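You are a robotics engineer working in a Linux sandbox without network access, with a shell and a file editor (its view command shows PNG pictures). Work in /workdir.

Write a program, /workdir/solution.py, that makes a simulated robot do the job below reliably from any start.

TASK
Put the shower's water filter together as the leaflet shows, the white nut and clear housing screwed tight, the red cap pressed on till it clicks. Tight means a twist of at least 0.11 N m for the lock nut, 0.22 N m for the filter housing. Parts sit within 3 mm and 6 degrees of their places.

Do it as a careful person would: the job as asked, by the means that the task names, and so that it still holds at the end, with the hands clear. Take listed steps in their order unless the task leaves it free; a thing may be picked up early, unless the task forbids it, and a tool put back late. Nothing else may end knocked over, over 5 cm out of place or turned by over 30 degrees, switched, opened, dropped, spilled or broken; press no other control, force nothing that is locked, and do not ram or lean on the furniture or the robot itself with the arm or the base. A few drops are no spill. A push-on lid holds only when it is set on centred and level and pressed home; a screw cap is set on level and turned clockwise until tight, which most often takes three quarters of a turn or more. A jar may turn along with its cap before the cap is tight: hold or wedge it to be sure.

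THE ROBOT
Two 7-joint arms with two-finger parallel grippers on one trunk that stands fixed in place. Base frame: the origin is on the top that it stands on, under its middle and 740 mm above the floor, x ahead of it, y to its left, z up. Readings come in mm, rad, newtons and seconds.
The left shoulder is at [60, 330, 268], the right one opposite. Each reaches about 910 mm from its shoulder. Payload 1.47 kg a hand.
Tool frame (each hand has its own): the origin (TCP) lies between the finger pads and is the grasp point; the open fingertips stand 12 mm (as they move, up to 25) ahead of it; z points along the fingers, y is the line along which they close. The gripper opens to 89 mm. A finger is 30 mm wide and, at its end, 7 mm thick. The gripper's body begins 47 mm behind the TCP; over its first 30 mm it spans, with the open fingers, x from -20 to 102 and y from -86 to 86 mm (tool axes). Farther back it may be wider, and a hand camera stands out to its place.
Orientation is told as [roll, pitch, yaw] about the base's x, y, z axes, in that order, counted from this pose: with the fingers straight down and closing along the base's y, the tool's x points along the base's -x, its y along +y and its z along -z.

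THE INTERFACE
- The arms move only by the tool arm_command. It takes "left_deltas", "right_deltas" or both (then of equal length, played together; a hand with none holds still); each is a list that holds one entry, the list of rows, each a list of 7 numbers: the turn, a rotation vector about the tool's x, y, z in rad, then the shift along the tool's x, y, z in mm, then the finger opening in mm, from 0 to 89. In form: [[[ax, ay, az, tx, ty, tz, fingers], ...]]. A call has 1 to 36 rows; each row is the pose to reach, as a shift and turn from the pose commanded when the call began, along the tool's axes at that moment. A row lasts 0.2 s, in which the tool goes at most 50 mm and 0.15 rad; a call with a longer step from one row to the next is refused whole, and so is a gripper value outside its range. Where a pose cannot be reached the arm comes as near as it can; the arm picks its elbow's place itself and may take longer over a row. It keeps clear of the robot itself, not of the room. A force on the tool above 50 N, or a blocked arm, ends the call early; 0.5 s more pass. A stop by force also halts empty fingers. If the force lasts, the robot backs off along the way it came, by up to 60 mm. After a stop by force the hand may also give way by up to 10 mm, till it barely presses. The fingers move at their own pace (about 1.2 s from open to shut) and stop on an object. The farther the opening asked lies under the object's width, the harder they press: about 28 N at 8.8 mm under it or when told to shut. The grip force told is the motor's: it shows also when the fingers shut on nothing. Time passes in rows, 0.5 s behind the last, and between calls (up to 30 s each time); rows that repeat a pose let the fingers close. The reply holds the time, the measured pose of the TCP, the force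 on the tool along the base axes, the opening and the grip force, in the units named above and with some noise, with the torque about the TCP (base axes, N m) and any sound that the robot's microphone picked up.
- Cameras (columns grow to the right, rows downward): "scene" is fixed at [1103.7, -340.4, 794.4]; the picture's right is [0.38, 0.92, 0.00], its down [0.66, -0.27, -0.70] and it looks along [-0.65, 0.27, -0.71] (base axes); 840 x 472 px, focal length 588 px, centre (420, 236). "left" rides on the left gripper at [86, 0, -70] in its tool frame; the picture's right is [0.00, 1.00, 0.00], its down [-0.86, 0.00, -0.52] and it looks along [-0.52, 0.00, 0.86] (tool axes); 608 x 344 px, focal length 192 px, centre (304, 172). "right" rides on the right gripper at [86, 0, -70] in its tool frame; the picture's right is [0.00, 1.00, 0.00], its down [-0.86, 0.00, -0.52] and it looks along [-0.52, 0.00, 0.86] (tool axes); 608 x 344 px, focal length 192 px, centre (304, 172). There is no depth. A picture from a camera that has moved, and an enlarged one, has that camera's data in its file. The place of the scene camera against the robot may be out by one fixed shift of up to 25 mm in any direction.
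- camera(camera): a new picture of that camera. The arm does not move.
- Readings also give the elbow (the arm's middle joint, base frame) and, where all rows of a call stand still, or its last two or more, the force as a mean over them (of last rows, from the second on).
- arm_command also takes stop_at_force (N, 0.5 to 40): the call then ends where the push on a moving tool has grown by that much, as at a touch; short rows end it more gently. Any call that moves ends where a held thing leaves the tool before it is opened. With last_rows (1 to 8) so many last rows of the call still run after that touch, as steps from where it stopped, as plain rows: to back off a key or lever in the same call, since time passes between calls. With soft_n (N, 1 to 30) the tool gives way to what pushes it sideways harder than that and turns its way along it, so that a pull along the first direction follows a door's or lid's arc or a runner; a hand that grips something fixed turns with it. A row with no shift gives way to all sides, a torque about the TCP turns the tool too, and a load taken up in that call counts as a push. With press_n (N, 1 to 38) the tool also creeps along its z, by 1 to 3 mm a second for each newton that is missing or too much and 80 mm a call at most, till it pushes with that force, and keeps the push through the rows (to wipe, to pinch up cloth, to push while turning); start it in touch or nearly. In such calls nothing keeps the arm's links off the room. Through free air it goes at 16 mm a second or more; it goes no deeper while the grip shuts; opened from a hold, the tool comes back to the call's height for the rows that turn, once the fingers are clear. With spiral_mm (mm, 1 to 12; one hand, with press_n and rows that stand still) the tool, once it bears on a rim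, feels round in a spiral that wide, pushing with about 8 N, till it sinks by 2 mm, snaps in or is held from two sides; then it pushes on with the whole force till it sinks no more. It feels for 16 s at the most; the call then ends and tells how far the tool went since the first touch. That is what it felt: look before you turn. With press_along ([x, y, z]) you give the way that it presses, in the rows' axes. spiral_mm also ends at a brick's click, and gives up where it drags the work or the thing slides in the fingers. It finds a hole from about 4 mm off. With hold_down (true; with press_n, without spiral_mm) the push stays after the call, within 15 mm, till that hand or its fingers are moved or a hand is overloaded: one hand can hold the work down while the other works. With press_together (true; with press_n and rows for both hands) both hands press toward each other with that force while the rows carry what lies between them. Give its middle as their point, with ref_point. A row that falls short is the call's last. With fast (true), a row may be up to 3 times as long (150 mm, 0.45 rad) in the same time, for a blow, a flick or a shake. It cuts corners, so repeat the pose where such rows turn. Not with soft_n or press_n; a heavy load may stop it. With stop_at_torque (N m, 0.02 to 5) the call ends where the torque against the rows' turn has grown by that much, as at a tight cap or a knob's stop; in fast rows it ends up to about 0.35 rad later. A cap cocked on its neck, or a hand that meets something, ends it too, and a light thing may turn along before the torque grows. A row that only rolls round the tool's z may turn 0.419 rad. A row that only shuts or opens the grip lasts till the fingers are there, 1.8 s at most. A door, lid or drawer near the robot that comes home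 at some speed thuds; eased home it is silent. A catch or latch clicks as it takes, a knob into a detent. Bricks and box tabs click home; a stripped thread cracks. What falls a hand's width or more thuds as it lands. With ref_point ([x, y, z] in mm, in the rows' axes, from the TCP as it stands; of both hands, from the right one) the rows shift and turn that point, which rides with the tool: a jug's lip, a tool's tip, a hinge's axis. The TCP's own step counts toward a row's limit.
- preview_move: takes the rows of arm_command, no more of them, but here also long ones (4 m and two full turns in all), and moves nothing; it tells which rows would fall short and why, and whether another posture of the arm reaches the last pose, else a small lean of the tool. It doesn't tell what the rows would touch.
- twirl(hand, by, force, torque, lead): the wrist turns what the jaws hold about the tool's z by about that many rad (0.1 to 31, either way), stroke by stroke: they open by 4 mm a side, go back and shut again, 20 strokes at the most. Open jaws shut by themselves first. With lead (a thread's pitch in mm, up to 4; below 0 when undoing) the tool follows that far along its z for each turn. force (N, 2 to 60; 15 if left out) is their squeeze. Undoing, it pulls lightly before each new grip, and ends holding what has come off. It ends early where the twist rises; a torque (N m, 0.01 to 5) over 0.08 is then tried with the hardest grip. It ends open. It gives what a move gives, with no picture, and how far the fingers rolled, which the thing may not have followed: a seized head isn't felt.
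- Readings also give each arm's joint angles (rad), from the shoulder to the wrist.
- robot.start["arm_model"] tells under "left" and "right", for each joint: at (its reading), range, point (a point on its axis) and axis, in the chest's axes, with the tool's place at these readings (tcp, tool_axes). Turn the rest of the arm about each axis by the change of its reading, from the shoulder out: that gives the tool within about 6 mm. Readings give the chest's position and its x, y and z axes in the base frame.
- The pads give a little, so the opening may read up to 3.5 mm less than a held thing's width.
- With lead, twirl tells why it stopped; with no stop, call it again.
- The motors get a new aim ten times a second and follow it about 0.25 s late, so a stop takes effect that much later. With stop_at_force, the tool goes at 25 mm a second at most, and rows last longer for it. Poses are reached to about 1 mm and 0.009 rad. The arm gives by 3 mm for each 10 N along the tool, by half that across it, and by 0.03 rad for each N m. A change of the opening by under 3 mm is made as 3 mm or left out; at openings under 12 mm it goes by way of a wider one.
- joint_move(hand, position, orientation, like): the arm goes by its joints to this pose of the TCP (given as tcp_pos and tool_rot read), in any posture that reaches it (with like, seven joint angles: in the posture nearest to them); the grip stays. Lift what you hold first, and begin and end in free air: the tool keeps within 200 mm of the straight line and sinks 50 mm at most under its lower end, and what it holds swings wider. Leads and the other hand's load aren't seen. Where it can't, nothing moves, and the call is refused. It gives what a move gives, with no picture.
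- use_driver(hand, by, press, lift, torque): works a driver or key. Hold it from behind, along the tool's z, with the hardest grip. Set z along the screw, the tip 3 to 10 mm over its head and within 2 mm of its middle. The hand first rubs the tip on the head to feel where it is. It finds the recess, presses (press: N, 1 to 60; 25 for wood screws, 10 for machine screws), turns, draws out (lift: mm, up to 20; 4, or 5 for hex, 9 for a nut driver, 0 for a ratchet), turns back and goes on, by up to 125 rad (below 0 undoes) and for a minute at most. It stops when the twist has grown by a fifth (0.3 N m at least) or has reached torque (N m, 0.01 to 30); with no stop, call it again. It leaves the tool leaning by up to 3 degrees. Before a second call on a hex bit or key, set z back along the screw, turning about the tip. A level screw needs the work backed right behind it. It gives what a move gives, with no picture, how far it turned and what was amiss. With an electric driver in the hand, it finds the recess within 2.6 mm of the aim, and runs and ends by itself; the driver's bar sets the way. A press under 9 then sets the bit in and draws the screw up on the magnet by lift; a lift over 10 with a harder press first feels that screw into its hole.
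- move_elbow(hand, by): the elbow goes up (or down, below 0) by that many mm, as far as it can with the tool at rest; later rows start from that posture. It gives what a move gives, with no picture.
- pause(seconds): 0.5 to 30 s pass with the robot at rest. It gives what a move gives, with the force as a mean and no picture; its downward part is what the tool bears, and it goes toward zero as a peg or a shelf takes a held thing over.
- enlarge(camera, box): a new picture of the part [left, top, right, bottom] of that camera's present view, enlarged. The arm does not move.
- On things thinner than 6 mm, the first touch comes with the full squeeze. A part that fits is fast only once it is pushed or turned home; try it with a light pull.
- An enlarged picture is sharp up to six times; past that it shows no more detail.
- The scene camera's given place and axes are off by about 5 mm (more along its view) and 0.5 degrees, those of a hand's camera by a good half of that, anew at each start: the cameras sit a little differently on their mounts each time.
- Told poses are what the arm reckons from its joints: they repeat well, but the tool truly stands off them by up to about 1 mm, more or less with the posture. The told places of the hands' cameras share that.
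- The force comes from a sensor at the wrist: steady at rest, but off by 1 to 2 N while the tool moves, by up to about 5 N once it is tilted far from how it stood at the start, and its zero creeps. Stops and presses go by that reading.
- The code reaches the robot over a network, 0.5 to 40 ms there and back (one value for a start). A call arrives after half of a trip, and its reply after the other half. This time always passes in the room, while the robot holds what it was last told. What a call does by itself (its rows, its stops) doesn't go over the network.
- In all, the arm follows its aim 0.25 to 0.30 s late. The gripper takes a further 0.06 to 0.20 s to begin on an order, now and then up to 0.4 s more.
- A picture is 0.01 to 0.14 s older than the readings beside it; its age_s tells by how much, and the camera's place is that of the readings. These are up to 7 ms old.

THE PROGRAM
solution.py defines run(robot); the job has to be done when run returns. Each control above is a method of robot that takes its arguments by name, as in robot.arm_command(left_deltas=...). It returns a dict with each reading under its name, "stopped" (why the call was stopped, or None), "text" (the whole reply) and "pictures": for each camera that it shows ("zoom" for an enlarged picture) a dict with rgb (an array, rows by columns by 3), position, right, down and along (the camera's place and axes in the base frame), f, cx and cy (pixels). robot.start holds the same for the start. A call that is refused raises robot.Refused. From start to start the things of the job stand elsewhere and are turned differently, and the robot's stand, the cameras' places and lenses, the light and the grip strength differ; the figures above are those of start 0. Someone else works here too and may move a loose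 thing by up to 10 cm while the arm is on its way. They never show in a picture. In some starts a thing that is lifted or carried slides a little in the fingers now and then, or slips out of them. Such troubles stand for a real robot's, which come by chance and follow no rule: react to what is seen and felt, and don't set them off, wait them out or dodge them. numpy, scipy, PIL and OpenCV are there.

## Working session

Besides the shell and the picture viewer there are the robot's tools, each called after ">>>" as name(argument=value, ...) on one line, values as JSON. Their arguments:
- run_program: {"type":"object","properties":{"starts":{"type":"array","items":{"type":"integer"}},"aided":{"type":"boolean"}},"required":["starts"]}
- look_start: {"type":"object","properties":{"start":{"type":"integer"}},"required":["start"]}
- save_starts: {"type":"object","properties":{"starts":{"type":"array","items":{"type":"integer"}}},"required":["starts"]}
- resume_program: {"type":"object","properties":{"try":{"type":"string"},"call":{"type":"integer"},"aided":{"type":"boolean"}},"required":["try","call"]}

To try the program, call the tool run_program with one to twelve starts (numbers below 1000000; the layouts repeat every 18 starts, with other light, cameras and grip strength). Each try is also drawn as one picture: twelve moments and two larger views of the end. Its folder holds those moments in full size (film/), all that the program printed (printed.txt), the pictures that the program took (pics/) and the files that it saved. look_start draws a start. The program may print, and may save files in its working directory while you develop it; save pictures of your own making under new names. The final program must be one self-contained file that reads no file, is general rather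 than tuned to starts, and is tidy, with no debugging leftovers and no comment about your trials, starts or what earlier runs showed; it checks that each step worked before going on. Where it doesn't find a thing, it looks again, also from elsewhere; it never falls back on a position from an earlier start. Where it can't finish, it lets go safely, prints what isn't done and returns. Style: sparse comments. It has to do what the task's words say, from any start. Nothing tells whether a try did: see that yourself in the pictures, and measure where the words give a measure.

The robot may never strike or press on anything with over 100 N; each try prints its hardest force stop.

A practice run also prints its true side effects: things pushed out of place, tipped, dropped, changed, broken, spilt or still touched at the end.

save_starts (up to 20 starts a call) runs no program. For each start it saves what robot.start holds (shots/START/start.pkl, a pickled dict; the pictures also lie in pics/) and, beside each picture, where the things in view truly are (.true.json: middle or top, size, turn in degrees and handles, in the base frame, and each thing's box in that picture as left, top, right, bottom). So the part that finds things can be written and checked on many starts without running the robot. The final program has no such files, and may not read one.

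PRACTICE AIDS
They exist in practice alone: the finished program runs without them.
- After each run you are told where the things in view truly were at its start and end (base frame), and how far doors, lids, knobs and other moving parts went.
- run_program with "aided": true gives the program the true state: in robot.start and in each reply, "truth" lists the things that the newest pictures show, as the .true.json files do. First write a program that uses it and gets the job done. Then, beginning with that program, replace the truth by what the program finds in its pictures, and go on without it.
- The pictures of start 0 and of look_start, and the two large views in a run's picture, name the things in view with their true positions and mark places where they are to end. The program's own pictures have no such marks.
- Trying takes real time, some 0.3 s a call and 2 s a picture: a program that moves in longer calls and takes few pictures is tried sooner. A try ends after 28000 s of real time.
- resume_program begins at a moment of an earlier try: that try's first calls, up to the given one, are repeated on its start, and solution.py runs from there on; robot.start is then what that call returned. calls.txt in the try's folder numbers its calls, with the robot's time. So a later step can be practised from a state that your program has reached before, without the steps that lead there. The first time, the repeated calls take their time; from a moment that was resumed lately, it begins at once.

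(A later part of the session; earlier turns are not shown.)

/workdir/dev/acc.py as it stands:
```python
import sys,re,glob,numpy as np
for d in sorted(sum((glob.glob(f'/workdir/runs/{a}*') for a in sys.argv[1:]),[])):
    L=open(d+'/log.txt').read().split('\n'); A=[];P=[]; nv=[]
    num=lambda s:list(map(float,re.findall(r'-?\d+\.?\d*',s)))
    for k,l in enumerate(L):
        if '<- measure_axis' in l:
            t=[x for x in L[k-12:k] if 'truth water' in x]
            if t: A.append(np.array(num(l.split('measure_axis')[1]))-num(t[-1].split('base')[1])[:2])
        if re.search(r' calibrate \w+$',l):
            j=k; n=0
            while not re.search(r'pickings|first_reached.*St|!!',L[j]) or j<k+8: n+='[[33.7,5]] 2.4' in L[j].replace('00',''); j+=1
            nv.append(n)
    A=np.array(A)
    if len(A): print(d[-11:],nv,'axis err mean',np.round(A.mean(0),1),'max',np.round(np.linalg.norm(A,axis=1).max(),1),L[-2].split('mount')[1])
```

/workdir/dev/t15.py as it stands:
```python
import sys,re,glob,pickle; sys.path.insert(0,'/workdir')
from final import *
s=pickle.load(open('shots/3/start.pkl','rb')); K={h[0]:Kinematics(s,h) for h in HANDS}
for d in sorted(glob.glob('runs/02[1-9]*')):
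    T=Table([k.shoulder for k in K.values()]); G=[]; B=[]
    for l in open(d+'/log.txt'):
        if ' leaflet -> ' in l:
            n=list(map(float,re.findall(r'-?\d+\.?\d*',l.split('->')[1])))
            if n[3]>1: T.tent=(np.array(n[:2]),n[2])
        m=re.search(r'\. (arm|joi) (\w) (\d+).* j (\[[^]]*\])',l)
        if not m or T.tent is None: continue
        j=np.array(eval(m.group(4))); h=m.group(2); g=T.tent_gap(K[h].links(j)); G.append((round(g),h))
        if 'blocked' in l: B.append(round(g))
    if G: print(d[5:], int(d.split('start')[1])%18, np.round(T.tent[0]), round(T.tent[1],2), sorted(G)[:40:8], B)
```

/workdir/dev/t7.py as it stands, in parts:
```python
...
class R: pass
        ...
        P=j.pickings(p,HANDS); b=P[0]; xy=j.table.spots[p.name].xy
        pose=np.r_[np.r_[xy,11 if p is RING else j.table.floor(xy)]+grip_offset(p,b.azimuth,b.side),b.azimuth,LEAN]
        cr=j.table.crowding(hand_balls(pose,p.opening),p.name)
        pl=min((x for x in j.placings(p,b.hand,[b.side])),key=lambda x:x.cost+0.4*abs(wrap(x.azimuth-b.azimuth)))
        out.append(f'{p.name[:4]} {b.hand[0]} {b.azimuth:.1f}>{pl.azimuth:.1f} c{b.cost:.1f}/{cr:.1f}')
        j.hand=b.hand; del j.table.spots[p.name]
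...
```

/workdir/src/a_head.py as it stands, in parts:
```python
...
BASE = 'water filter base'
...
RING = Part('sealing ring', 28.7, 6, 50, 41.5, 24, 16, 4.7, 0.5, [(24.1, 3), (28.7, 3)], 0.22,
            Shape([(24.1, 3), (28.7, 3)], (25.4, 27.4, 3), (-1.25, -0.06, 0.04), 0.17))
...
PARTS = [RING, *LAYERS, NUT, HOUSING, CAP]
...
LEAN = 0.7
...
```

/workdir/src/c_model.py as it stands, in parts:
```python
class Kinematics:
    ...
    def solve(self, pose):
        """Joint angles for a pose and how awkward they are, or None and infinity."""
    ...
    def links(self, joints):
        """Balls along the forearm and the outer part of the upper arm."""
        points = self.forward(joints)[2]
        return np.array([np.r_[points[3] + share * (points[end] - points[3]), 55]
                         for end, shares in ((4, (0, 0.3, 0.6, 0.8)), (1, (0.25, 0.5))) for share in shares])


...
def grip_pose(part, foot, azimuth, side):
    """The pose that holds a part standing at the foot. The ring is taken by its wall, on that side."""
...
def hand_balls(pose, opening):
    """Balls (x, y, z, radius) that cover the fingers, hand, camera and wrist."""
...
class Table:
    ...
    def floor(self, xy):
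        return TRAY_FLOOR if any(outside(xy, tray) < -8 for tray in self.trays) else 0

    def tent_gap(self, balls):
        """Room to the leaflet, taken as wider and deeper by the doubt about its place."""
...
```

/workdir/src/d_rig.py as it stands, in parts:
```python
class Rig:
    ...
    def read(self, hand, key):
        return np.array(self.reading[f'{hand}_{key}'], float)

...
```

```bash
cd /workdir && python3 - <<'E'
s=open('dev/t7.py').read()
s=s.replace("pose=np.r_[np.r_[xy,11 if p is RING else j.table.floor(xy)]+grip_offset(p,b.azimuth,b.side),b.azimuth,LEAN]","pose=grip_pose(p,np.r_[xy,11 if p is RING else j.table.floor(xy)],b.azimuth,b.side); arm=j.rig.arms[b.hand]; g=min(j.table.tent_gap(hand_balls(pose,p.opening)),j.table.tent_gap(arm.links(arm.solve(pose)[0])))")
s=s.replace("c{b.cost:.1f}/{cr:.1f}","c{b.cost:.1f}/{cr:.1f} g{g:.0f}")
s=s.replace("    r=R();","    if any(n not in T for n in [BASE]+[p.name for p in PARTS]): print(s,'missing'); continue\n    r=R();")
open('dev/t7.py','w').write(s)
E
nproc; for s in $(seq 0 17); do python3 dev/t7.py $s & done; wait
```

```text
2
2 seal r 1.9>-2.9 c5.0/0.2 g104 | stee r -3.0>-2.9 c4.6/0.4 g90 | gold r 3.0>-2.9 c3.7/0.0 g200 | oran r -3.1>-2.9 c5.5/0.0 g134 | blac r 3.0>-2.9 c4.0/0.1 g168 | sedi r 0.0>1.3 c8.9/0.0 g156 | lock r 2.6>1.5 c3.2/0.1 g72 | filt r 1.8>1.5 c3.2/0.0 g68 | dust r 2.3>1.5 c3.0/0.1 g75 51
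5 seal r 2.3>1.5 c4.8/0.0 g186 | stee r 1.4>1.3 c4.8/0.8 g190 | gold r 2.1>1.5 c6.1/1.9 g226 | oran r 2.1>1.5 c3.4/0.1 g212 | blac r 1.8>1.5 c3.3/0.2 g251 | sedi r 2.6>1.5 c3.8/0.4 g280 | lock r 2.1>1.8 c4.0/0.9 g95 | filt r 1.6>1.5 c2.7/0.0 g115 | dust r 1.9>1.8 c2.7/0.0 g79 51
11 seal r 2.3>1.3 c5.4/0.0 g155 | stee r 1.8>1.3 c4.8/0.2 g188 | gold r -1.7>-0.3 c4.9/0.1 g152 | oran r 2.1>0.5 c3.7/0.0 g234 | blac r 1.8>0.5 c3.5/0.1 g235 | sedi r 2.5>0.5 c3.5/0.0 g229 | lock r 1.9>0.5 c4.1/0.8 g69 | filt r 1.6>0.5 c2.8/0.0 g160 | dust r 1.9>1.5 c2.8/0.0 g87 51
7 seal r 2.3>1.5 c5.3/0.0 g153 | stee r 1.8>1.3 c4.5/0.1 g97 | gold r -1.6>0.5 c4.7/0.2 g81 | oran r 2.1>0.5 c3.6/0.0 g139 | blac r 1.6>0.5 c3.4/0.1 g170 | sedi r 2.8>0.5 c3.7/0.2 g156 | lock r 1.9>1.5 c4.2/0.5 g63 | filt r 1.6>0.5 c2.8/0.0 g134 | dust r 1.9>1.5 c2.8/0.1 g66 52
8 seal r 2.3>1.3 c5.5/0.0 g169 | stee r 1.8>1.3 c4.8/0.2 g157 | gold r 2.3>1.3 c6.7/2.3 g189 | oran r 2.1>0.5 c3.8/0.0 g203 | blac r 1.8>0.5 c3.5/0.1 g205 | sedi r 2.1>0.5 c3.4/0.0 g247 | lock r 1.9>0.5 c3.9/0.4 g87 | filt r 1.6>0.5 c2.9/0.0 g170 | dust r 1.9>0.5 c2.8/0.0 g102 53
16 seal r 2.3>1.5 c5.2/0.0 g173 | stee r 1.8>1.3 c4.6/0.3 g120 | gold r -3.1>1.3 c4.3/0.0 g139 | oran r 2.1>0.5 c3.6/0.0 g167 | blac r 1.8>0.5 c3.5/0.1 g183 | sedi r 1.9>0.5 c4.3/0.6 g173 | lock r 1.9>1.5 c4.1/0.8 g85 | filt r 1.6>0.5 c2.8/0.0 g171 | dust r 1.9>1.5 c2.7/0.0 g97 53
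9 seal r 2.3>1.3 c5.2/0.0 g191 | stee r 1.8>1.3 c4.5/0.2 g178 | gold r 2.5>1.3 c4.5/0.3 g303 | oran r 2.1>1.3 c3.7/0.0 g221 | blac r 1.8>1.3 c3.5/0.1 g242 | sedi r 2.5>1.3 c3.6/0.1 g256 | lock r 1.9>1.3 c4.1/0.5 g99 | filt r 1.6>1.3 c2.9/0.0 g152 | dust r 1.9>1.5 c2.8/0.0 g95 53
1 seal l -1.6>-2.9 c5.5/0.6 g41 | stee l 2.5>1.3 c3.9/0.2 g193 | gold r -1.9>-0.3 c7.0/0.5 g203 | oran r 2.1>0.5 c3.7/0.0 g248 | blac r 1.8>0.5 c3.5/0.1 g259 | sedi r -3.0>0.5 c4.7/0.6 g250 | lock r 1.9>0.5 c4.6/0.8 g117 | filt r 1.6>0.5 c2.9/0.0 g173 | dust r 1.9>0.5 c2.8/0.0 g114 53
0 seal r 2.3>1.5 c4.8/0.0 g196 | stee r 1.4>1.3 c4.7/0.6 g147 | gold r 2.3>1.5 c3.7/0.0 g236 | oran r 2.1>1.5 c3.5/0.0 g193 | blac r 1.8>1.5 c3.4/0.2 g199 | sedi r 2.6>1.5 c4.2/0.8 g205 | lock r 1.9>1.5 c3.7/0.4 g113 | filt r 1.6>1.5 c2.7/0.0 g184 | dust r 1.9>1.8 c2.6/0.0 g121 54
3 seal r 2.3>1.5 c5.0/0.0 g185 | stee r 1.4>1.3 c4.5/0.3 g114 | gold r 2.3>1.3 c4.2/0.1 g295 | oran r 2.1>1.5 c3.6/0.0 g160 | blac r 1.8>1.5 c3.4/0.1 g169 | sedi r 2.8>1.5 c5.6/2.1 g101 | lock r 1.9>1.5 c3.8/0.4 g99 | filt r 1.6>1.5 c2.8/0.0 g177 | dust r 1.9>1.5 c2.7/0.0 g110 54
4 seal r 2.3>1.5 c4.9/0.0 g194 | stee r 1.6>1.3 c4.4/0.5 g157 | gold r 2.1>1.3 c4.1/0.2 g186 | oran r 2.1>1.3 c3.5/0.0 g187 | blac r 1.8>1.5 c3.3/0.1 g225 | sedi r 2.5>1.5 c3.9/0.5 g214 | lock r 1.9>1.5 c3.8/0.4 g103 | filt r 1.6>1.5 c2.7/0.0 g172 | dust r 1.9>1.5 c2.7/0.0 g106 54
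6 seal r 2.3>1.3 c5.3/0.0 g212 | stee r 1.9>1.3 c4.7/0.3 g179 | gold r 2.6>1.3 c4.2/0.0 g292 | oran r 2.1>0.5 c3.7/0.0 g227 | blac r 1.8>0.5 c3.6/0.2 g241 | sedi r 2.5>1.3 c3.6/0.0 g267 | lock r 1.9>1.3 c4.2/0.5 g121 | filt r 1.6>0.5 c2.9/0.0 g171 | dust r 1.9>1.5 c2.8/0.0 g116 54
10 seal r 2.3>1.3 c5.2/0.0 g154 | stee r 1.8>1.3 c4.4/0.2 g99 | gold r -1.9>0.2 c5.0/0.2 g70 | oran r 2.1>1.3 c3.7/0.0 g127 | blac r 1.8>1.3 c3.4/0.0 g171 | sedi r 2.8>1.3 c3.7/0.2 g102 | lock r 1.9>1.3 c4.2/0.6 g64 | filt r 1.6>1.3 c2.9/0.0 g134 | dust r 1.9>1.5 c2.8/0.1 g68 54
15 seal r 2.5>1.5 c5.0/0.1 g199 | stee r 1.4>1.3 c4.6/0.4 g189 | gold r 2.3>1.3 c3.8/0.0 g300 | oran r 1.9>1.5 c3.6/0.0 g245 | blac r 1.6>1.5 c3.5/0.2 g239 | sedi r -1.9>-0.8 c5.0/1.0 g242 | lock r 1.9>1.5 c4.2/0.5 g104 | filt r 1.6>1.5 c2.8/0.0 g166 | dust r 1.9>1.5 c2.7/0.0 g104 54
14 seal l -1.7>-2.6 c4.9/0.7 ginf | stee r 1.9>-2.4 c6.0/0.0 ginf | gold r -1.9>-2.4 c4.5/0.0 ginf | oran r 2.1>0.5 c4.2/0.0 ginf | blac r 1.8>0.5 c3.8/0.1 ginf | sedi r 2.5>0.5 c3.8/0.0 ginf | lock r -1.7>-0.3 c4.2/0.7 ginf | filt r 1.6>0.5 c3.1/0.0 ginf | dust r 1.9>1.3 c2.9/0.0 ginf 55
13 seal l -0.9>-2.1 c4.9/0.5 g62 | stee l 1.9>-2.4 c5.0/0.2 g173 | gold l 2.6>-2.4 c3.7/0.1 g202 | oran l 2.3>-2.4 c4.4/0.3 g200 | blac r -0.9>0.2 c4.9/0.3 g192 | sedi r 2.6>1.3 c18.3/9.2 g230 | lock r 2.1>1.3 c4.1/0.8 g112 | filt r 1.6>1.3 c3.0/0.0 g143 | dust r 1.9>1.3 c2.8/0.0 g99 55
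17 seal r 2.3>3.1 c4.9/0.3 g81 | stee r 1.2>2.8 c6.3/0.2 g65 | gold r -3.1>3.1 c4.8/0.0 g193 | oran r 1.1>3.1 c5.5/0.0 g121 | blac r 3.0>3.1 c3.8/0.6 g141 | sedi r 2.3>2.8 c3.6/0.0 g241 | lock r 2.6>2.8 c3.7/0.2 g61 | filt r 1.8>3.1 c3.6/0.0 g57 | dust r 2.3>1.0 c4.7/1.4 g70 55
12 seal r 0.7>2.6 c7.8/2.9 g18 | stee r -3.1>2.6 c3.3/0.2 g125 | gold r 2.8>2.6 c2.9/0.0 g234 | oran r -3.0>2.6 c3.7/0.0 g150 | blac r 2.6>2.6 c2.9/0.0 g194 | sedi r -0.2>-0.8 c6.1/0.1 g94 | lock l -3.0>-1.3 c8.7/0.4 g39 | filt l 1.2>0.5 c4.1/0.0 g76 | dust l -3.0>-1.3 c6.9/0.1 g38 55
```

>>> run_program(starts=[48,45,55,49,50,53,38,66,39,44,52,54], aided=true)

```text
start 48: the program ran to its end; ended at 623 s after 421 calls; force stops 0; side effects: none; picture: runs/030_start48/film.png
truly, at the start (base frame, mm): water filter base middle [519.0, 157.0, 69.0], turned -169.0 degrees; sealing ring middle [566.0, 310.0, 14.0], turned 180.0 degrees; steel strainer middle [490.0, -25.0, 9.0], turned -180.0 degrees; gold cartridge middle [586.0, -103.0, 14.0], turned -55.0 degrees; orange cartridge middle [490.0, -100.0, 14.0], turned -180.0 degrees; black cartridge middle [570.0, -25.0, 14.0], turned -180.0 degrees; sediment pad middle [422.0, -209.0, 5.0], turned 8.0 degrees; lock nut middle [485.0, 285.0, 12.0], turned 180.0 degrees; filter housing middle [510.0, 422.0, 73.0], turned 180.0 degrees; dust cap middle [485.0, 348.0, 12.0], turned 180.0 degrees; filter leaflet middle [259.0, 278.0, 133.0], turned 80.0 degrees; filter layer tray middle [530.0, -100.0, 7.0], turned 90.0 degrees; small red t-shirt middle [204.0, -54.0, 11.0], its own corners (two of the hem, then the upper outer ends) [[95.0, -81.0, 12.0], [95.0, -7.0, 8.0], [174.0, 12.0, 9.0], [176.0, -119.0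, 11.0]], the middle of its top edge [92.0, -59.0, 8.0], 27% lying open; filter housing tray middle [530.0, 360.0, 7.0], turned 90.0 degrees
truly, at the end (base frame, mm): water filter base middle [525.0, 156.0, 69.0], turned 72.0 degrees; sealing ring middle [525.0, 157.0, 27.0], turned 129.0 degrees; steel strainer middle [524.0, 156.0, 47.0], turned 18.0 degrees; gold cartridge middle [524.0, 156.0, 62.0], turned -32.0 degrees; orange cartridge middle [524.0, 156.0, 82.0], turned 9.0 degrees; black cartridge middle [525.0, 155.0, 102.0], turned 50.0 degrees; sediment pad middle [525.0, 155.0, 117.0], turned 29.0 degrees; lock nut middle [525.0, 156.0, 130.0], turned 154.0 degrees; filter housing middle [525.0, 156.0, 99.0], turned -153.0 degrees; dust cap middle [525.0, 156.0, 163.0], turned 148.0 degrees; filter leaflet middle [259.0, 278.0, 133.0], turned 80.0 degrees
The lock nut took a twist of 0.21 N m.
The filter housing took a twist of 0.31 N m.
The filter is put together.
t 623.3 real 1256 cpu 40

start 45: the program ran to its end; ended at 669 s after 514 calls; force stops 0; side effects: none; picture: runs/030_start45/film.png
truly, at the start (base frame, mm): water filter base middle [489.0, -164.0, 69.0], turned -176.0 degrees; sealing ring middle [652.0, -206.0, 14.0], turned 89.0 degrees; steel strainer middle [330.0, -160.0, 9.0], turned 86.0 degrees; gold cartridge middle [195.0, -236.0, 14.0], turned -7.0 degrees; orange cartridge middle [255.0, -154.0, 14.0], turned 86.0 degrees; black cartridge middle [324.0, -239.0, 14.0], turned 86.0 degrees; sediment pad middle [180.0, -149.0, 9.0], turned 86.0 degrees; lock nut middle [628.0, -125.0, 12.0], turned 89.0 degrees; filter housing middle [765.0, -152.0, 73.0], turned 89.0 degrees; dust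 cap middle [691.0, -126.0, 12.0], turned 89.0 degrees; small red t-shirt middle [296.0, 146.0, 11.0], its own corners (two of the hem, then the upper outer ends) [[269.0, 255.0, 12.0], [343.0, 255.0, 8.0], [362.0, 176.0, 9.0], [231.0, 174.0, 11.0]], the middle of its top edge [291.0, 258.0, 8.0], 27% lying open; filter layer tray middle [252.0, -194.0, 7.0], turned -4.0 degrees; filter leaflet middle [710.0, 125.0, 133.0], turned -5.0 degrees; filter housing tray middle [703.0, -171.0, 7.0], turned -1.0 degrees
truly, at the end (base frame, mm): water filter base middle [502.0, -171.0, 69.0], turned 19.0 degrees; sealing ring middle [502.0, -171.0, 27.0], turned -135.0 degrees; steel strainer middle [502.0, -172.0, 47.0], turned -97.0 degrees; gold cartridge middle [501.0, -172.0, 62.0], turned 118.0 degrees; orange cartridge middle [502.0, -172.0, 82.0], turned -129.0 degrees; black cartridge middle [501.0, -172.0, 102.0], turned -101.0 degrees; sediment pad middle [501.0, -172.0, 117.0], turned -158.0 degrees; lock nut middle [502.0, -171.0, 130.0], turned -126.0 degrees; filter housing middle [502.0, -171.0, 99.0], turned 142.0 degrees; dust cap middle [502.0, -171.0, 163.0], turned 51.0 degrees
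The lock nut took a twist of 0.20 N m.
Trying again: the filter housing would not go on.
Trying again: the filter housing would not go on.
The filter housing took a twist of 0.34 N m.
The filter is put together.
t 668.7 real 1383 cpu 25

start 55: the program ran to its end; ended at 554 s after 402 calls; force stops 0; side effects: none; picture: runs/030_start55/film.png
truly, at the start (base frame, mm): water filter base middle [484.0, -107.0, 69.0], turned -71.0 degrees; sealing ring middle [636.0, -204.0, 14.0], turned 83.0 degrees; steel strainer middle [325.0, -140.0, 9.0], turned 90.0 degrees; gold cartridge middle [193.0, -237.0, 14.0], turned 101.0 degrees; orange cartridge middle [250.0, -140.0, 14.0], turned 90.0 degrees; black cartridge middle [325.0, -220.0, 14.0], turned 90.0 degrees; sediment pad middle [108.0, -216.0, 5.0], turned 89.0 degrees; lock nut middle [621.0, -121.0, 12.0], turned 83.0 degrees; filter housing middle [754.0, -162.0, 73.0], turned 83.0 degrees; dust cap middle [683.0, -128.0, 12.0], turned 83.0 degrees; small red t-shirt middle [296.0, 146.0, 11.0], its own corners (two of the hem, then the upper outer ends) [[269.0, 255.0, 12.0], [343.0, 255.0, 8.0], [362.0, 176.0, 9.0], [231.0, 174.0, 11.0]], the middle of its top edge [291.0, 258.0, 8.0], 27% lying open; filter layer tray middle [250.0, -180.0, 7.0], turned 0.0 degrees
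truly, at the end (base frame, mm): water filter base middle [475.0, -112.0, 69.0], turned 110.0 degrees; sealing ring middle [474.0, -112.0, 27.0], turned 111.0 degrees; steel strainer middle [475.0, -112.0, 47.0], turned -127.0 degrees; gold cartridge middle [474.0, -113.0, 62.0], turned 15.0 degrees; orange cartridge middle [475.0, -112.0, 82.0], turned 174.0 degrees; black cartridge middle [475.0, -113.0, 102.0], turned -171.0 degrees; sediment pad middle [475.0, -113.0, 117.0], turned 75.0 degrees; lock nut middle [475.0, -112.0, 130.0], turned 164.0 degrees; filter housing middle [665.0, -154.0, 33.0], turned 93.0 degrees; dust cap middle [686.0, -106.0, 12.0], turned 68.0 degrees
Trying again: the sediment pad lay too near the rim of a tray and was slid clear.
The lock nut took a twist of 0.18 N m.
Trying again: the filter housing slipped out of the fingers.
Stopped: the filter housing is nowhere to be seen. Not done: filter housing, dust cap
t 554.1 real 1155 cpu 38

start 49: the program ran to its end; ended at 546 s after 371 calls; force stops 0; side effects: none; picture: runs/030_start49/film.png
truly, at the start (base frame, mm): water filter base middle [507.0, -177.0, 69.0], turned -39.0 degrees; sealing ring middle [656.0, -206.0, 14.0], turned 93.0 degrees; steel strainer middle [330.0, -139.0, 9.0], turned 89.0 degrees; gold cartridge middle [210.0, -204.0, 14.0], turned -3.0 degrees; orange cartridge middle [255.0, -137.0, 14.0], turned 89.0 degrees; black cartridge middle [329.0, -219.0, 14.0], turned 89.0 degrees; sediment pad middle [160.0, -115.0, 9.0], turned -104.0 degrees; lock nut middle [627.0, -127.0, 12.0], turned 93.0 degrees; filter housing middle [765.0, -144.0, 73.0], turned 93.0 degrees; dust cap middle [690.0, -123.0, 12.0], turned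 93.0 degrees; small red t-shirt middle [296.0, 146.0, 11.0], its own corners (two of the hem, then the upper outer ends) [[269.0, 255.0, 12.0], [343.0, 255.0, 8.0], [362.0, 176.0, 9.0], [231.0, 174.0, 11.0]], the middle of its top edge [291.0, 258.0, 8.0], 27% lying open; filter leaflet middle [671.0, 143.0, 133.0], turned -11.0 degrees; filter layer tray middle [254.0, -177.0, 7.0], turned -1.0 degrees
truly, at the end (base frame, mm): water filter base middle [510.0, -179.0, 69.0], turned -163.0 degrees; sealing ring middle [511.0, -180.0, 27.0], turned -87.0 degrees; steel strainer middle [510.0, -180.0, 47.0], turned -94.0 degrees; gold cartridge middle [510.0, -179.0, 62.0], turned 148.0 degrees; orange cartridge middle [511.0, -179.0, 82.0], turned -145.0 degrees; black cartridge middle [511.0, -179.0, 102.0], turned -55.0 degrees; sediment pad middle [511.0, -179.0, 117.0], turned 66.0 degrees; lock nut middle [510.0, -179.0, 130.0], turned -91.0 degrees; filter housing middle [510.0, -179.0, 99.0], turned 146.0 degrees; dust cap middle [510.0, -179.0, 163.0], turned 56.0 degrees
Trying again: the sediment pad lay too near the rim of a tray and was slid clear.
The lock nut took a twist of 0.20 N m.
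The filter housing took a twist of 0.37 N m.
The filter is put together.
t 545.5 real 1078 cpu 22

start 50: the program ran to its end; ended at 613 s after 415 calls; force stops 0; side effects: none; picture: runs/030_start50/film.png
truly, at the start (base frame, mm): water filter base middle [528.0, -123.0, 69.0], turned -81.0 degrees; sealing ring middle [660.0, -216.0, 14.0], turned 90.0 degrees; steel strainer middle [338.0, -175.0, 9.0], turned 82.0 degrees; gold cartridge middle [216.0, -250.0, 14.0], turned 50.0 degrees; orange cartridge middle [264.0, -165.0, 14.0], turned 82.0 degrees; black cartridge middle [328.0, -255.0, 14.0], turned 82.0 degrees; sediment pad middle [190.0, -155.0, 9.0], turned 82.0 degrees; lock nut middle [635.0, -135.0, 12.0], turned 90.0 degrees; filter housing middle [772.0, -160.0, 73.0], turned 90.0 degrees; dust cap middle [698.0, -135.0, 12.0], turned 90.0 degrees; filter leaflet middle [722.0, 126.0, 133.0], turned 17.0 degrees; filter layer tray middle [259.0, -205.0, 7.0], turned -8.0 degrees; small red t-shirt middle [296.0, 146.0, 11.0], its own corners (two of the hem, then the upper outer ends) [[269.0, 255.0, 12.0], [343.0, 255.0, 8.0], [362.0, 176.0, 9.0], [231.0, 174.0, 11.0]], the middle of its top edge [291.0, 258.0, 8.0], 27% lying open; filter housing tray middle [710.0, -180.0, 7.0], turned 0.0 degrees
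truly, at the end (base frame, mm): water filter base middle [538.0, -127.0, 69.0], turned 69.0 degrees; sealing ring middle [538.0, -126.0, 27.0], turned 174.0 degrees; steel strainer middle [537.0, -126.0, 47.0], turned -172.0 degrees; gold cartridge middle [538.0, -126.0, 62.0], turned -68.0 degrees; orange cartridge middle [538.0, -126.0, 82.0], turned 144.0 degrees; black cartridge middle [538.0, -126.0, 102.0], turned 157.0 degrees; sediment pad middle [538.0, -126.0, 117.0], turned 111.0 degrees; lock nut middle [538.0, -127.0, 130.0], turned 172.0 degrees; filter housing middle [538.0, -127.0, 99.0], turned 129.0 degrees; dust cap middle [538.0, -127.0, 163.0], turned 48.0 degrees
The lock nut took a twist of 0.19 N m.
The filter housing took a twist of 0.33 N m.
The filter is put together.
t 613.1 real 1203 cpu 24

start 53: the program ran to its end; ended at 388 s after 278 calls; force stops 0; side effects: none; picture: runs/030_start53/film.png
truly, at the start (base frame, mm): water filter base middle [533.0, -20.0, 69.0], turned 98.0 degrees; sealing ring middle [566.0, 210.0, 14.0], turned 180.0 degrees; steel strainer middle [473.0, -123.0, 9.0], turned -179.0 degrees; gold cartridge middle [509.0, -263.0, 14.0], turned 54.0 degrees; orange cartridge middle [474.0, -198.0, 14.0], turned -179.0 degrees; black cartridge middle [553.0, -122.0, 14.0], turned -179.0 degrees; sediment pad middle [638.0, -331.0, 5.0], turned 152.0 degrees; lock nut middle [485.0, 185.0, 12.0], turned 180.0 degrees; filter housing middle [510.0, 322.0, 73.0], turned 180.0 degrees; dust cap middle [485.0, 248.0, 12.0], turned 180.0 degrees; filter leaflet middle [249.0, 165.0, 133.0], turned 95.0 degrees; filter housing tray middle [530.0, 260.0, 7.0], turned 90.0 degrees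; filter layer tray middle [514.0, -198.0, 7.0], turned 91.0 degrees
truly, at the end (base frame, mm): water filter base middle [533.0, -20.0, 69.0], turned 98.0 degrees; sealing ring middle [552.0, -122.0, 7.0], turned 94.0 degrees; steel strainer middle [473.0, -123.0, 9.0], turned -179.0 degrees; gold cartridge middle [509.0, -263.0, 14.0], turned 54.0 degrees; orange cartridge middle [474.0, -198.0, 14.0], turned -179.0 degrees; black cartridge middle [553.0, -122.0, 14.0], turned -179.0 degrees; sediment pad middle [638.0, -331.0, 5.0], turned 152.0 degrees; lock nut middle [485.0, 185.0, 12.0], turned 180.0 degrees; filter housing middle [510.0, 322.0, 73.0], turned 180.0 degrees; dust cap middle [485.0, 248.0, 12.0], turned 180.0 degrees
Trying again: the sealing ring slipped out of the fingers.
Trying again: the fingers met something at the sealing ring.
Trying again: the fingers met something at the sealing ring.
Trying again: the fingers met something at the sealing ring.
Stopped: the sealing ring is nowhere to be seen. Not done: sealing ring, steel strainer, gold cartridge, orange cartridge, black cartridge, sediment pad, lock nut, filter housing, dust cap
t 388.3 real 777 cpu 63

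start 38: the program ran to its end; ended at 646 s after 457 calls; force stops 0; side effects: none; picture: runs/030_start38/film.png
truly, at the start (base frame, mm): water filter base middle [460.0, -3.0, 69.0], turned -50.0 degrees; sealing ring middle [551.0, 208.0, 14.0], turned 176.0 degrees; steel strainer middle [490.0, -125.0, 9.0], turned 180.0 degrees; gold cartridge middle [570.0, -216.0, 14.0], turned -9.0 degrees; orange cartridge middle [490.0, -200.0, 14.0], turned 180.0 degrees; black cartridge middle [570.0, -125.0, 14.0], turned 180.0 degrees; sediment pad middle [636.0, -292.0, 5.0], turned 132.0 degrees; lock nut middle [469.0, 189.0, 12.0], turned 176.0 degrees; filter housing middle [503.0, 324.0, 73.0], turned 176.0 degrees; dust cap middle [473.0, 252.0, 12.0], turned 176.0 degrees; filter leaflet middle [246.0, 164.0, 133.0], turned 92.0 degrees; filter layer tray middle [530.0, -200.0, 7.0], turned 90.0 degrees; small red t-shirt middle [204.0, -154.0, 11.0], its own corners (two of the hem, then the upper outer ends) [[95.0, -181.0, 12.0], [95.0, -107.0, 8.0], [174.0, -88.0, 9.0], [176.0, -219.0, 11.0]], the middle of its top edge [92.0, -159.0, 8.0], 27% lying open; filter housing tray middle [519.0, 260.0, 7.0], turned 86.0 degrees
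truly, at the end (base frame, mm): water filter base middle [467.0, -2.0, 69.0], turned 89.0 degrees; sealing ring middle [467.0, -2.0, 27.0], turned -85.0 degrees; steel strainer middle [466.0, -2.0, 47.0], turned 48.0 degrees; gold cartridge middle [466.0, -2.0, 62.0], turned -178.0 degrees; orange cartridge middle [466.0, -1.0, 82.0], turned 178.0 degrees; black cartridge middle [467.0, -1.0, 102.0], turned 142.0 degrees; sediment pad middle [467.0, -1.0, 117.0], turned -16.0 degrees; lock nut middle [467.0, -2.0, 130.0], turned -110.0 degrees; filter housing middle [467.0, -2.0, 99.0], turned -142.0 degrees; dust cap middle [467.0, -2.0, 163.0], turned 118.0 degrees
Trying again: the orange cartridge slipped out of the fingers.
Trying again: the orange cartridge is no longer under the hand.
The lock nut took a twist of 0.23 N m.
The filter housing took a twist of 0.35 N m.
The filter is put together.
t 645.8 real 1388 cpu 26

start 66: the program ran to its end; ended at 635 s after 446 calls; force stops 0; side effects: none; picture: runs/030_start66/film.png
truly, at the start (base frame, mm): water filter base middle [519.0, 157.0, 69.0], turned -169.0 degrees; sealing ring middle [566.0, 310.0, 14.0], turned 180.0 degrees; steel strainer middle [490.0, -25.0, 9.0], turned -180.0 degrees; gold cartridge middle [586.0, -103.0, 14.0], turned -55.0 degrees; orange cartridge middle [490.0, -100.0, 14.0], turned -180.0 degrees; black cartridge middle [570.0, -25.0, 14.0], turned -180.0 degrees; sediment pad middle [422.0, -209.0, 5.0], turned 8.0 degrees; lock nut middle [485.0, 285.0, 12.0], turned 180.0 degrees; filter housing middle [510.0, 422.0, 73.0], turned 180.0 degrees; dust cap middle [485.0, 348.0, 12.0], turned 180.0 degrees; filter leaflet middle [259.0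, 278.0, 133.0], turned 80.0 degrees; filter layer tray middle [530.0, -100.0, 7.0], turned 90.0 degrees; filter housing tray middle [530.0, 360.0, 7.0], turned 90.0 degrees; small red t-shirt middle [204.0, -54.0, 11.0], its own corners (two of the hem, then the upper outer ends) [[95.0, -81.0, 12.0], [95.0, -7.0, 8.0], [174.0, 12.0, 9.0], [176.0, -119.0, 11.0]], the middle of its top edge [92.0, -59.0, 8.0], 27% lying open
truly, at the end (base frame, mm): water filter base middle [522.0, 156.0, 69.0], turned -35.0 degrees; sealing ring middle [522.0, 157.0, 27.0], turned 32.0 degrees; steel strainer middle [522.0, 155.0, 47.0], turned -99.0 degrees; gold cartridge middle [521.0, 156.0, 62.0], turned 35.0 degrees; orange cartridge middle [522.0, 155.0, 82.0], turned -119.0 degrees; black cartridge middle [522.0, 156.0, 102.0], turned -73.0 degrees; sediment pad middle [522.0, 156.0, 117.0], turned -93.0 degrees; lock nut middle [522.0, 156.0, 130.0], turned 1.0 degrees; filter housing middle [522.0, 156.0, 99.0], turned -150.0 degrees; dust cap middle [522.0, 156.0, 163.0], turned -85.0 degrees; filter leaflet middle [259.0, 278.0, 133.0], turned 80.0 degrees
Trying again: the gold cartridge lay too near the rim of a tray and was slid clear.
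Trying again: the lock nut is no longer under the hand.
The lock nut took a twist of 0.20 N m.
The filter housing took a twist of 0.36 N m.
The filter is put together.
t 635.0 real 1239 cpu 27

start 39: the program ran to its end; ended at 522 s after 362 calls; force stops 0; side effects: none; picture: runs/030_start39/film.png
truly, at the start (base frame, mm): water filter base middle [460.0, -146.0, 69.0], turned 72.0 degrees; sealing ring middle [660.0, -216.0, 14.0], turned 90.0 degrees; steel strainer middle [325.0, -140.0, 9.0], turned 90.0 degrees; gold cartridge middle [199.0, -300.0, 10.0], turned -11.0 degrees; orange cartridge middle [250.0, -140.0, 14.0], turned 90.0 degrees; black cartridge middle [325.0, -220.0, 14.0], turned 90.0 degrees; sediment pad middle [118.0, -75.0, 5.0], turned 72.0 degrees; lock nut middle [635.0, -135.0, 12.0], turned 90.0 degrees; filter housing middle [772.0, -160.0, 73.0], turned 90.0 degrees; dust cap middle [698.0, -135.0, 12.0], turned 90.0 degrees; small red t-shirt middle [296.0, 146.0, 11.0], its own corners (two of the hem, then the upper outer ends) [[269.0, 255.0, 12.0], [343.0, 255.0, 8.0], [362.0, 176.0, 9.0], [231.0, 174.0, 11.0]], the middle of its top edge [291.0, 258.0, 8.0], 27% lying open; filter leaflet middle [650.0, 124.0, 133.0], turned 12.0 degrees; filter layer tray middle [250.0, -180.0, 7.0], turned 0.0 degrees; filter housing tray middle [710.0, -180.0, 7.0], turned 0.0 degrees
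truly, at the end (base frame, mm): water filter base middle [466.0, -145.0, 69.0], turned -48.0 degrees; sealing ring middle [467.0, -145.0, 27.0], turned -76.0 degrees; steel strainer middle [466.0, -146.0, 47.0], turned -38.0 degrees; gold cartridge middle [466.0, -145.0, 62.0], turned 171.0 degrees; orange cartridge middle [466.0, -146.0, 82.0], turned -64.0 degrees; black cartridge middle [467.0, -146.0, 102.0], turned -54.0 degrees; sediment pad middle [467.0, -146.0, 117.0], turned -133.0 degrees; lock nut middle [466.0, -145.0, 130.0], turned -64.0 degrees; filter housing middle [466.0, -145.0, 99.0], turned 149.0 degrees; dust cap middle [466.0, -145.0, 163.0], turned 78.0 degrees
The lock nut took a twist of 0.19 N m.
The filter housing took a twist of 0.34 N m.
The filter is put together.
t 521.6 real 1048 cpu 25

start 44: the program ran to its end; ended at 671 s after 499 calls; force stops 0; side effects: none; picture: runs/030_start44/film.png
truly, at the start (base frame, mm): water filter base middle [484.0, -112.0, 69.0], turned 25.0 degrees; sealing ring middle [660.0, -216.0, 14.0], turned 90.0 degrees; steel strainer middle [325.0, -140.0, 9.0], turned 90.0 degrees; gold cartridge middle [149.0, -69.0, 10.0], turned -164.0 degrees; orange cartridge middle [250.0, -140.0, 14.0], turned 90.0 degrees; black cartridge middle [325.0, -220.0, 14.0], turned 90.0 degrees; sediment pad middle [242.0, -206.0, 9.0], turned -104.0 degrees; lock nut middle [635.0, -135.0, 12.0], turned 90.0 degrees; filter housing middle [772.0, -160.0, 73.0], turned 90.0 degrees; dust cap middle [698.0, -135.0, 12.0], turned 90.0 degrees; filter leaflet middle [703.0, 127.0, 133.0], turned 16.0 degrees; filter layer tray middle [250.0, -180.0, 7.0], turned 0.0 degrees; small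 red t-shirt middle [296.0, 146.0, 11.0], its own corners (two of the hem, then the upper outer ends) [[269.0, 255.0, 12.0], [343.0, 255.0, 8.0], [362.0, 176.0, 9.0], [231.0, 174.0, 11.0]], the middle of its top edge [291.0, 258.0, 8.0], 27% lying open
truly, at the end (base frame, mm): water filter base middle [488.0, -116.0, 69.0], turned -93.0 degrees; sealing ring middle [489.0, -116.0, 27.0], turned 0.0 degrees; steel strainer middle [488.0, -117.0, 47.0], turned -53.0 degrees; gold cartridge middle [488.0, -116.0, 62.0], turned 19.0 degrees; orange cartridge middle [488.0, -116.0, 82.0], turned -125.0 degrees; black cartridge middle [488.0, -116.0, 102.0], turned -90.0 degrees; sediment pad middle [488.0, -116.0, 117.0], turned 53.0 degrees; lock nut middle [488.0, -116.0, 130.0], turned -120.0 degrees; filter housing middle [488.0, -116.0, 99.0], turned 98.0 degrees; dust cap middle [488.0, -116.0, 163.0], turned 19.0 degrees
The lock nut took a twist of 0.23 N m.
Trying again: the filter housing would not go on.
The filter housing took a twist of 0.41 N m.
The filter is put together.
t 670.9 real 1387 cpu 26

start 52: the program ran to its end; ended at 516 s after 357 calls; force stops 0; side effects: none; picture: runs/030_start52/film.png
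truly, at the start (base frame, mm): water filter base middle [475.0, -134.0, 69.0], turned 74.0 degrees; sealing ring middle [653.0, -186.0, 14.0], turned 83.0 degrees; steel strainer middle [325.0, -140.0, 9.0], turned 90.0 degrees; gold cartridge middle [104.0, -157.0, 10.0], turned -123.0 degrees; orange cartridge middle [250.0, -140.0, 14.0], turned 90.0 degrees; black cartridge middle [325.0, -220.0, 14.0], turned 90.0 degrees; sediment pad middle [199.0, -71.0, 5.0], turned 80.0 degrees; lock nut middle [638.0, -103.0, 12.0], turned 83.0 degrees; filter housing middle [771.0, -144.0, 73.0], turned 83.0 degrees; dust cap middle [700.0, -110.0, 12.0], turned 83.0 degrees; small red t-shirt middle [296.0, 146.0, 11.0], its own corners (two of the hem, then the upper outer ends) [[269.0, 255.0, 12.0], [343.0, 255.0, 8.0], [362.0, 176.0, 9.0], [231.0, 174.0, 11.0]], the middle of its top edge [291.0, 258.0, 8.0], 27% lying open; filter leaflet middle [649.0, 134.0, 133.0], turned 7.0 degrees; filter layer tray middle [250.0, -180.0, 7.0], turned 0.0 degrees
truly, at the end (base frame, mm): water filter base middle [476.0, -137.0, 69.0], turned -54.0 degrees; sealing ring middle [475.0, -137.0, 27.0], turned -93.0 degrees; steel strainer middle [475.0, -137.0, 47.0], turned -46.0 degrees; gold cartridge middle [476.0, -136.0, 62.0], turned 2.0 degrees; orange cartridge middle [476.0, -136.0, 82.0], turned -132.0 degrees; black cartridge middle [475.0, -136.0, 102.0], turned -122.0 degrees; sediment pad middle [475.0, -136.0, 117.0], turned -134.0 degrees; lock nut middle [476.0, -137.0, 130.0], turned -80.0 degrees; filter housing middle [476.0, -137.0, 99.0], turned 94.0 degrees; dust cap middle [476.0, -137.0, 163.0], turned 71.0 degrees
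The lock nut took a twist of 0.22 N m.
The filter housing took a twist of 0.31 N m.
The filter is put together.
t 515.7 real 1073 cpu 21

start 54: the program ran to its end; ended at 483 s after 346 calls; force stops 0; side effects: none; picture: runs/030_start54/film.png
truly, at the start (base frame, mm): water filter base middle [444.0, -150.0, 69.0], turned -3.0 degrees; sealing ring middle [666.0, -217.0, 14.0], turned 93.0 degrees; steel strainer middle [325.0, -140.0, 9.0], turned 90.0 degrees; gold cartridge middle [248.0, -214.0, 14.0], turned -149.0 degrees; orange cartridge middle [250.0, -140.0, 14.0], turned 90.0 degrees; black cartridge middle [325.0, -220.0, 14.0], turned 90.0 degrees; sediment pad middle [164.0, -167.0, 9.0], turned -54.0 degrees; lock nut middle [637.0, -138.0, 12.0], turned 93.0 degrees; filter housing middle [775.0, -156.0, 73.0], turned 93.0 degrees; dust cap middle [700.0, -135.0, 12.0], turned 93.0 degrees; filter leaflet middle [680.0, 140.0, 133.0], turned 12.0 degrees; small red t-shirt middle [296.0, 146.0, 11.0], its own corners (two of the hem, then the upper outer ends) [[269.0, 255.0, 12.0], [343.0, 255.0, 8.0], [362.0, 176.0, 9.0], [231.0, 174.0, 11.0]], the middle of its top edge [291.0, 258.0, 8.0], 27% lying open; filter layer tray middle [250.0, -180.0, 7.0], turned 0.0 degrees; filter housing tray middle [714.0, -179.0, 7.0], turned 3.0 degrees
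truly, at the end (base frame, mm): water filter base middle [448.0, -151.0, 69.0], turned 153.0 degrees; sealing ring middle [448.0, -152.0, 27.0], turned -153.0 degrees; steel strainer middle [448.0, -151.0, 47.0], turned -122.0 degrees; gold cartridge middle [448.0, -151.0, 62.0], turned -27.0 degrees; orange cartridge middle [449.0, -151.0, 82.0], turned -150.0 degrees; black cartridge middle [449.0, -152.0, 102.0], turned -118.0 degrees; sediment pad middle [448.0, -151.0, 117.0], turned 36.0 degrees; lock nut middle [448.0, -151.0, 130.0], turned -145.0 degrees; filter housing middle [448.0, -151.0, 99.0], turned 148.0 degrees; dust cap middle [448.0, -151.0, 163.0], turned 81.0 degrees
The lock nut took a twist of 0.19 N m.
The filter housing took a twist of 0.31 N m.
The filter is put together.
t 482.6 real 972 cpu 21
```

```bash
cd /workdir && python3 dev/rstat.py 030 | grep -E "runs|!!|SWING|SURVEY|NOTSEEN|low:.[2-9]|low:F" | cut -c1-330; python3 dev/acc.py 030; grep -h "blocked" runs/030*/log.txt | cut -c1-200; python3 dev/t15.py | grep 030
```

```text
runs/030_start38  SURVEY
  seal: SWING SWING SWING SWING axis 0.49/0.68 hold d(-2.4,0.8) s0.41 dz-1.2 t3 low:T2 sits:T s0.51 d(-0.7,-0.7)
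  stee: SWING SWING SWING axis 0.55/0.76 hold d(-0.2,4.1) s0.68 dz5.0 t1 low:T1 sits:T s0.65 d(-0.7,0.6)
  gold: SWING SWING SWING SWING SWING axis 0.54/0.74 hold d(0.2,1.7) s0.65 dz8.4 t1 low:T1 sits:T s0.57 d(-0.7,1.0)
  oran: SWING SWING !! place Retry('the orange cartridge slipped out of the finger !! pick Retry('the orange cartridge is no longer under the han SWING SWING SWING axis 0.43/0.67 hold d(-1.4,-0.7) s0.68 dz9.1 t1 low:T1 sits:T s0.53 d(-0.4,-0.9)
  blac: SWING SWING SWING SWING SWING SWING axis 0.46/0.67 hold d(-0.6,0.7) s0.68 dz9.1 t1 low:T1 sits:T s0.59 d(-0.4,0.0)
  filt: axis 0.56/0.69 hold d(-2.7,0.3) s0.62 dz67.3 t1 low:T3 sits:T s0.73 d(1.3,-0.6)
runs/030_start39  SURVEY
  seal: SWING axis 0.42/0.65 hold d(-0.5,-1.0) s0.51 dz3.7 t2 low:T1 sits:T s0.58 d(-0.5,0.3)
  filt: SWING NOTSEEN NOTSEEN SURVEY SWING axis 0.58/0.74 hold d(-1.1,-0.3) s0.53 dz69.7 t0 low:T1 sits:T s0.52 d(0.9,0.5)
  dust: SWING axis 0.29/0.60 hold d(0.0,0.7) s0.74 dz8.7 t0 low:T1 sits:T s0.68 d(0.2,0.3)
runs/030_start44  SURVEY
  seal: SWING SWING SWING SWING axis 0.51/0.69 hold d(0.2,0.1) s0.45 dz3.0 t0 low:T1 sits:T s0.53 d(0.0,0.8)
  stee: SWING axis 0.56/0.76 hold d(0.2,0.1) s0.77 dz4.5 t1 low:T1 sits:T s0.64 d(0.1,-0.7)
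  blac: SWING axis 0.44/0.70 hold d(0.3,-0.8) s0.70 dz10.2 t0 low:T1 sits:T s0.64 d(-0.4,0.8)
  filt: SWING SWING SWING axis 0.59/0.74 hold d(1.5,-0.2) s0.31 dz64.1 t1 low:F5 axis 0.57/0.71 hold d(4.0,1.7) s0.35 dz63.1 t1 low:F5 !! place Retry('the filter housing would not go on') SWING SWING SWING axis 0.57/0.71 hold d(0.4,-0.8) s0.68 dz68.5 t1 low:T1 sits:T s0.67 d(0.1,0.2)
  dust: SWING axis 0.29/0.77 hold d(0.3,-0.1) s0.83 dz8.1 t0 low:T1 sits:T s0.74 d(0.6,-0.4)
runs/030_start45  SURVEY
  filt: SWING axis 0.61/0.74 hold d(-1.4,-0.6) s0.44 dz60.8 t3 low:F5 axis 0.61/0.73 hold d(3.0,4.1) s0.41 dz59.9 t1 low:F5 !! place Retry('the filter housing would not go on') SWING SWING SWING axis 0.60/0.75 hold d(0.8,-0.4) s0.43 dz66.5 t1 low:F5 axis 0.60/0.74 hold d(0.2,1.1) s0.30 dz64.5 t0 low:F5 !! place Retry('the filter
runs/030_start48  SURVEY SURVEY NOTSEEN NOTSEEN NOTSEEN NOTSEEN NOTSEEN
  seal: SWING SWING SWING axis 0.48/0.68 hold d(0.7,-5.3) s0.47 dz2.8 t8 low:T1 sits:T s0.58 d(-0.2,-0.8)
  stee: SWING SWING axis 0.58/0.67 hold d(-0.2,-0.5) s0.71 dz4.6 t1 low:T1 sits:T s0.63 d(0.6,-1.5)
  gold: SWING SWING axis 0.46/0.65 hold d(0.0,-0.9) s0.68 dz11.6 t0 low:T1 sits:T s0.56 d(1.1,-0.9)
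  sedi: SWING axis 0.44/0.76 hold d(0.1,-0.7) s0.69 dz3.2 t0 low:T1 sits:T s0.56 d(1.3,-0.2)
runs/030_start49  SURVEY
  seal: SWING axis 0.47/0.66 hold d(1.1,1.0) s0.48 dz6.0 t6 low:T1 sits:T s0.56 d(0.0,0.6)
  sedi: !! pick Retry('the sediment pad lay too near the rim of a tray axis 0.45/0.82 hold d(-0.2,0.4) s0.72 dz5.7 t1 low:T1 sits:T s0.57 d(0.6,-0.9)
  filt: SWING axis 0.61/0.74 hold d(0.2,1.3) s0.39 dz68.3 t0 low:T1 sits:T s0.61 d(-0.5,-1.1)
  dust: SWING axis 0.29/0.67 hold d(0.0,0.3) s0.84 dz7.7 t0 low:T1 sits:T s0.68 d(0.5,-0.4)
runs/030_start50  SURVEY
  stee: SWING SWING axis 0.50/0.71 hold d(0.4,0.2) s0.70 dz5.2 t0 low:T1 sits:T s0.59 d(-0.1,1.2)
  gold: SWING SWING SWING axis 0.49/0.70 hold d(-1.3,-0.2) s0.69 dz9.7 t0 low:T1 sits:T s0.50 d(0.5,0.2)
  sedi: axis 0.45/0.72 hold d(0.1,-0.3) s0.62 dz5.3 t0 low:T3 sits:T s0.61 d(-0.7,-1.7)
  filt: SWING SWING SWING axis 0.55/0.71 hold d(-0.3,0.3) s0.60 dz68.9 t0 low:T1 sits:T s0.64 d(1.2,-0.9)
  dust: SWING axis 0.25/0.69 hold d(0.3,-0.2) s0.77 dz8.6 t1 low:T1 sits:T s0.69 d(0.5,0.0)
runs/030_start52  SURVEY
  seal: SWING axis 0.45/0.70 hold d(0.2,-1.0) s0.52 dz2.6 t1 low:T1 sits:T s0.58 d(-0.2,1.2)
  filt: SWING SWING axis 0.57/0.71 hold d(0.0,-0.4) s0.49 dz67.9 t0 low:T1 sits:T s0.69 d(-0.9,0.2)
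  dust: SWING axis 0.31/0.61 hold d(0.6,0.3) s0.82 dz8.0 t0 low:T1 sits:T s0.71 d(0.0,0.2)
runs/030_start53  SURVEY
  seal: SWING SWING SWING SWING SWING SWING SWING !! place Retry('the sealing ring slipped out of the fingers') SWING SWING !! pick Retry('the fingers met something at the sealing ring') SWING NOTSEEN SWING SWING !! pick Retry('the fingers met something at the sealing ring') SWING SWING SWING SWING NOTSEEN SWING SWING SWING SWIN
runs/030_start54  SURVEY
  seal: SWING axis 0.51/0.72 hold d(0.9,0.7) s0.45 dz5.8 t6 low:T1 sits:T s0.56 d(0.0,0.2)
  filt: SWING SWING axis 0.63/0.75 hold d(-0.4,0.6) s0.60 dz69.0 t0 low:T1 sits:T s0.55 d(-0.2,-0.7)
  dust: SWING axis 0.34/0.65 hold d(0.0,-0.3) s0.84 dz9.2 t1 low:T1 sits:T s0.74 d(0.2,-0.3)
runs/030_start55  SURVEY
  seal: SWING SWING SWING SWING axis 0.51/0.71 hold d(0.9,1.0) s0.47 dz4.2 t8 low:T1 sits:T s0.54 d(0.9,-0.4)
  stee: SWING axis 0.60/0.71 hold d(-0.8,-0.6) s0.66 dz4.8 t1 low:T1 sits:T s0.61 d(-0.3,-0.2)
  sedi: SWING !! pick Retry('the sediment pad lay too near the rim of a tray NOTSEEN NOTSEEN SURVEY axis 0.39/0.75 hold d(-0.7,-0.5) s0.68 dz4.5 t179 low:T3 sits:T s0.67 d(-8.0,-6.7)
  lock: SWING axis 0.47/0.68 hold d(-0.8,-0.4) s0.44 dz7.9 t1 low:T1 sits:T s0.70 d(-0.3,0.7)
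  filt: !! place Retry('the filter housing slipped out of the fingers' NOTSEEN SURVEY NOTSEEN NOTSEEN NOTSEEN NOTSEEN NOTSEEN NOTSEEN NOTSEEN NOTSEEN NOTSEEN NOTSEEN SURVEY !! pickings Failed('the filter housing is nowhere to be seen') !! pick Failed('the filter housing is nowhere to be seen') !! fit Failed('the filter housing i
runs/030_start66  SURVEY
  seal: SWING SWING axis 0.48/0.69 hold d(1.7,-0.8) s0.51 dz2.6 t0 low:T1 sits:T s0.52 d(-0.2,-0.2)
  stee: SWING SWING SWING axis 0.54/0.62 hold d(-0.3,-0.2) s0.72 dz5.5 t0 low:T1 sits:T s0.61 d(0.0,-0.2)
  gold: SWING SWING !! pick Retry('the gold cartridge lay too near the rim of a tr SWING SWING SWING axis 0.49/0.65 hold d(-0.4,-0.3) s0.64 dz9.8 t0 low:T1 sits:T s0.52 d(1.1,-0.3)
  oran: SWING axis 0.37/0.64 hold d(-0.1,-0.4) s0.69 dz10.3 t0 low:T1 sits:T s0.50 d(0.8,-0.2)
  blac: SWING SWING axis 0.41/0.63 hold d(0.3,-1.4) s0.62 dz9.4 t4 low:T1 sits:T s0.57 d(0.5,-0.3)
  sedi: SWING SWING axis 0.38/0.74 hold d(-0.4,0.5) s0.71 dz4.1 t0 low:T1 sits:T s0.56 d(0.6,-0.1)
  lock: !! pick Retry('the lock nut is no longer under the hand') axis 0.43/0.70 hold d(1.1,-0.7) s0.39 dz7.8 t1 low:T1 sits:T s0.66 d(-0.7,-0.7)
030_start38 [0] axis err mean [-0.5  0.7] max 1.8  {right:[1.3, -0.58, -4.37, 2.41, -3.47, 1.51]}
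030_start39 [0] axis err mean [-0.6 -0.1] max 1.1  {right:[2.46, 1.71, -3.61, -0.45, 1.36, -0.6]}
030_start44 [0, 0] axis err mean [ 0.1 -0.3] max 1.7  {right:[-3.3, -0.83, 2.64, -1.18, 2.97, 1.03], left:[-2.17, -0.21, 3.91, -0.67, 2.42, 0.7]}
030_start45 [0] axis err mean [0.1 0.5] max 1.1  {right:[-4.04, 1.19, 4.74, 1.49, -0.45, -1.65]}
030_start48 [0, 0] axis err mean [-0.1 -0.2] max 1.6  {right:[-0.8, 2.4, 3.1, -3.88, -0.74, 1.89], left:[2.31, 1.18, -5.32, 6.68, 9.09, -2.52]}
030_start49 [0] axis err mean [-0.6 -0.2] max 1.1  {right:[-0.78, 0.74, -0.33, -4.39, -0.93, 2.29]}
030_start50 [0, 0] axis err mean [ 0.4 -0.3] max 1.2  {right:[-2.14, -0.4, -1.25, -0.91, 1.99, -0.87], left:[0.35, 0.8, 2.68, 4.2, -3.52, -2.87]}
030_start52 [0] axis err mean [-0.2 -0.5] max 1.3  {right:[3.57, 1.72, -4.0, 3.72, 5.82, 0.02]}
030_start54 [0] axis err mean [-0.5  0.2] max 0.8  {right:[1.0, -0.48, 3.41, 0.6, 2.62, -5.23]}
030_start55 [0, 0] axis err mean [-0.4 -0.2] max 1.3  {left:[1.84, -1.17, -1.06, 4.45, 3.09, 1.26], right:[2.21, -2.37, -0.45, 2.44, 2.87, 0.88]}
030_start66 [0, 0] axis err mean [0.6 0.1] max 2.0  {left:[1.53, -1.84, 6.43, 1.11, -1.96, -2.66], right:[0.23, 2.77, -4.02, 2.01, 1.24, -1.16]}
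```

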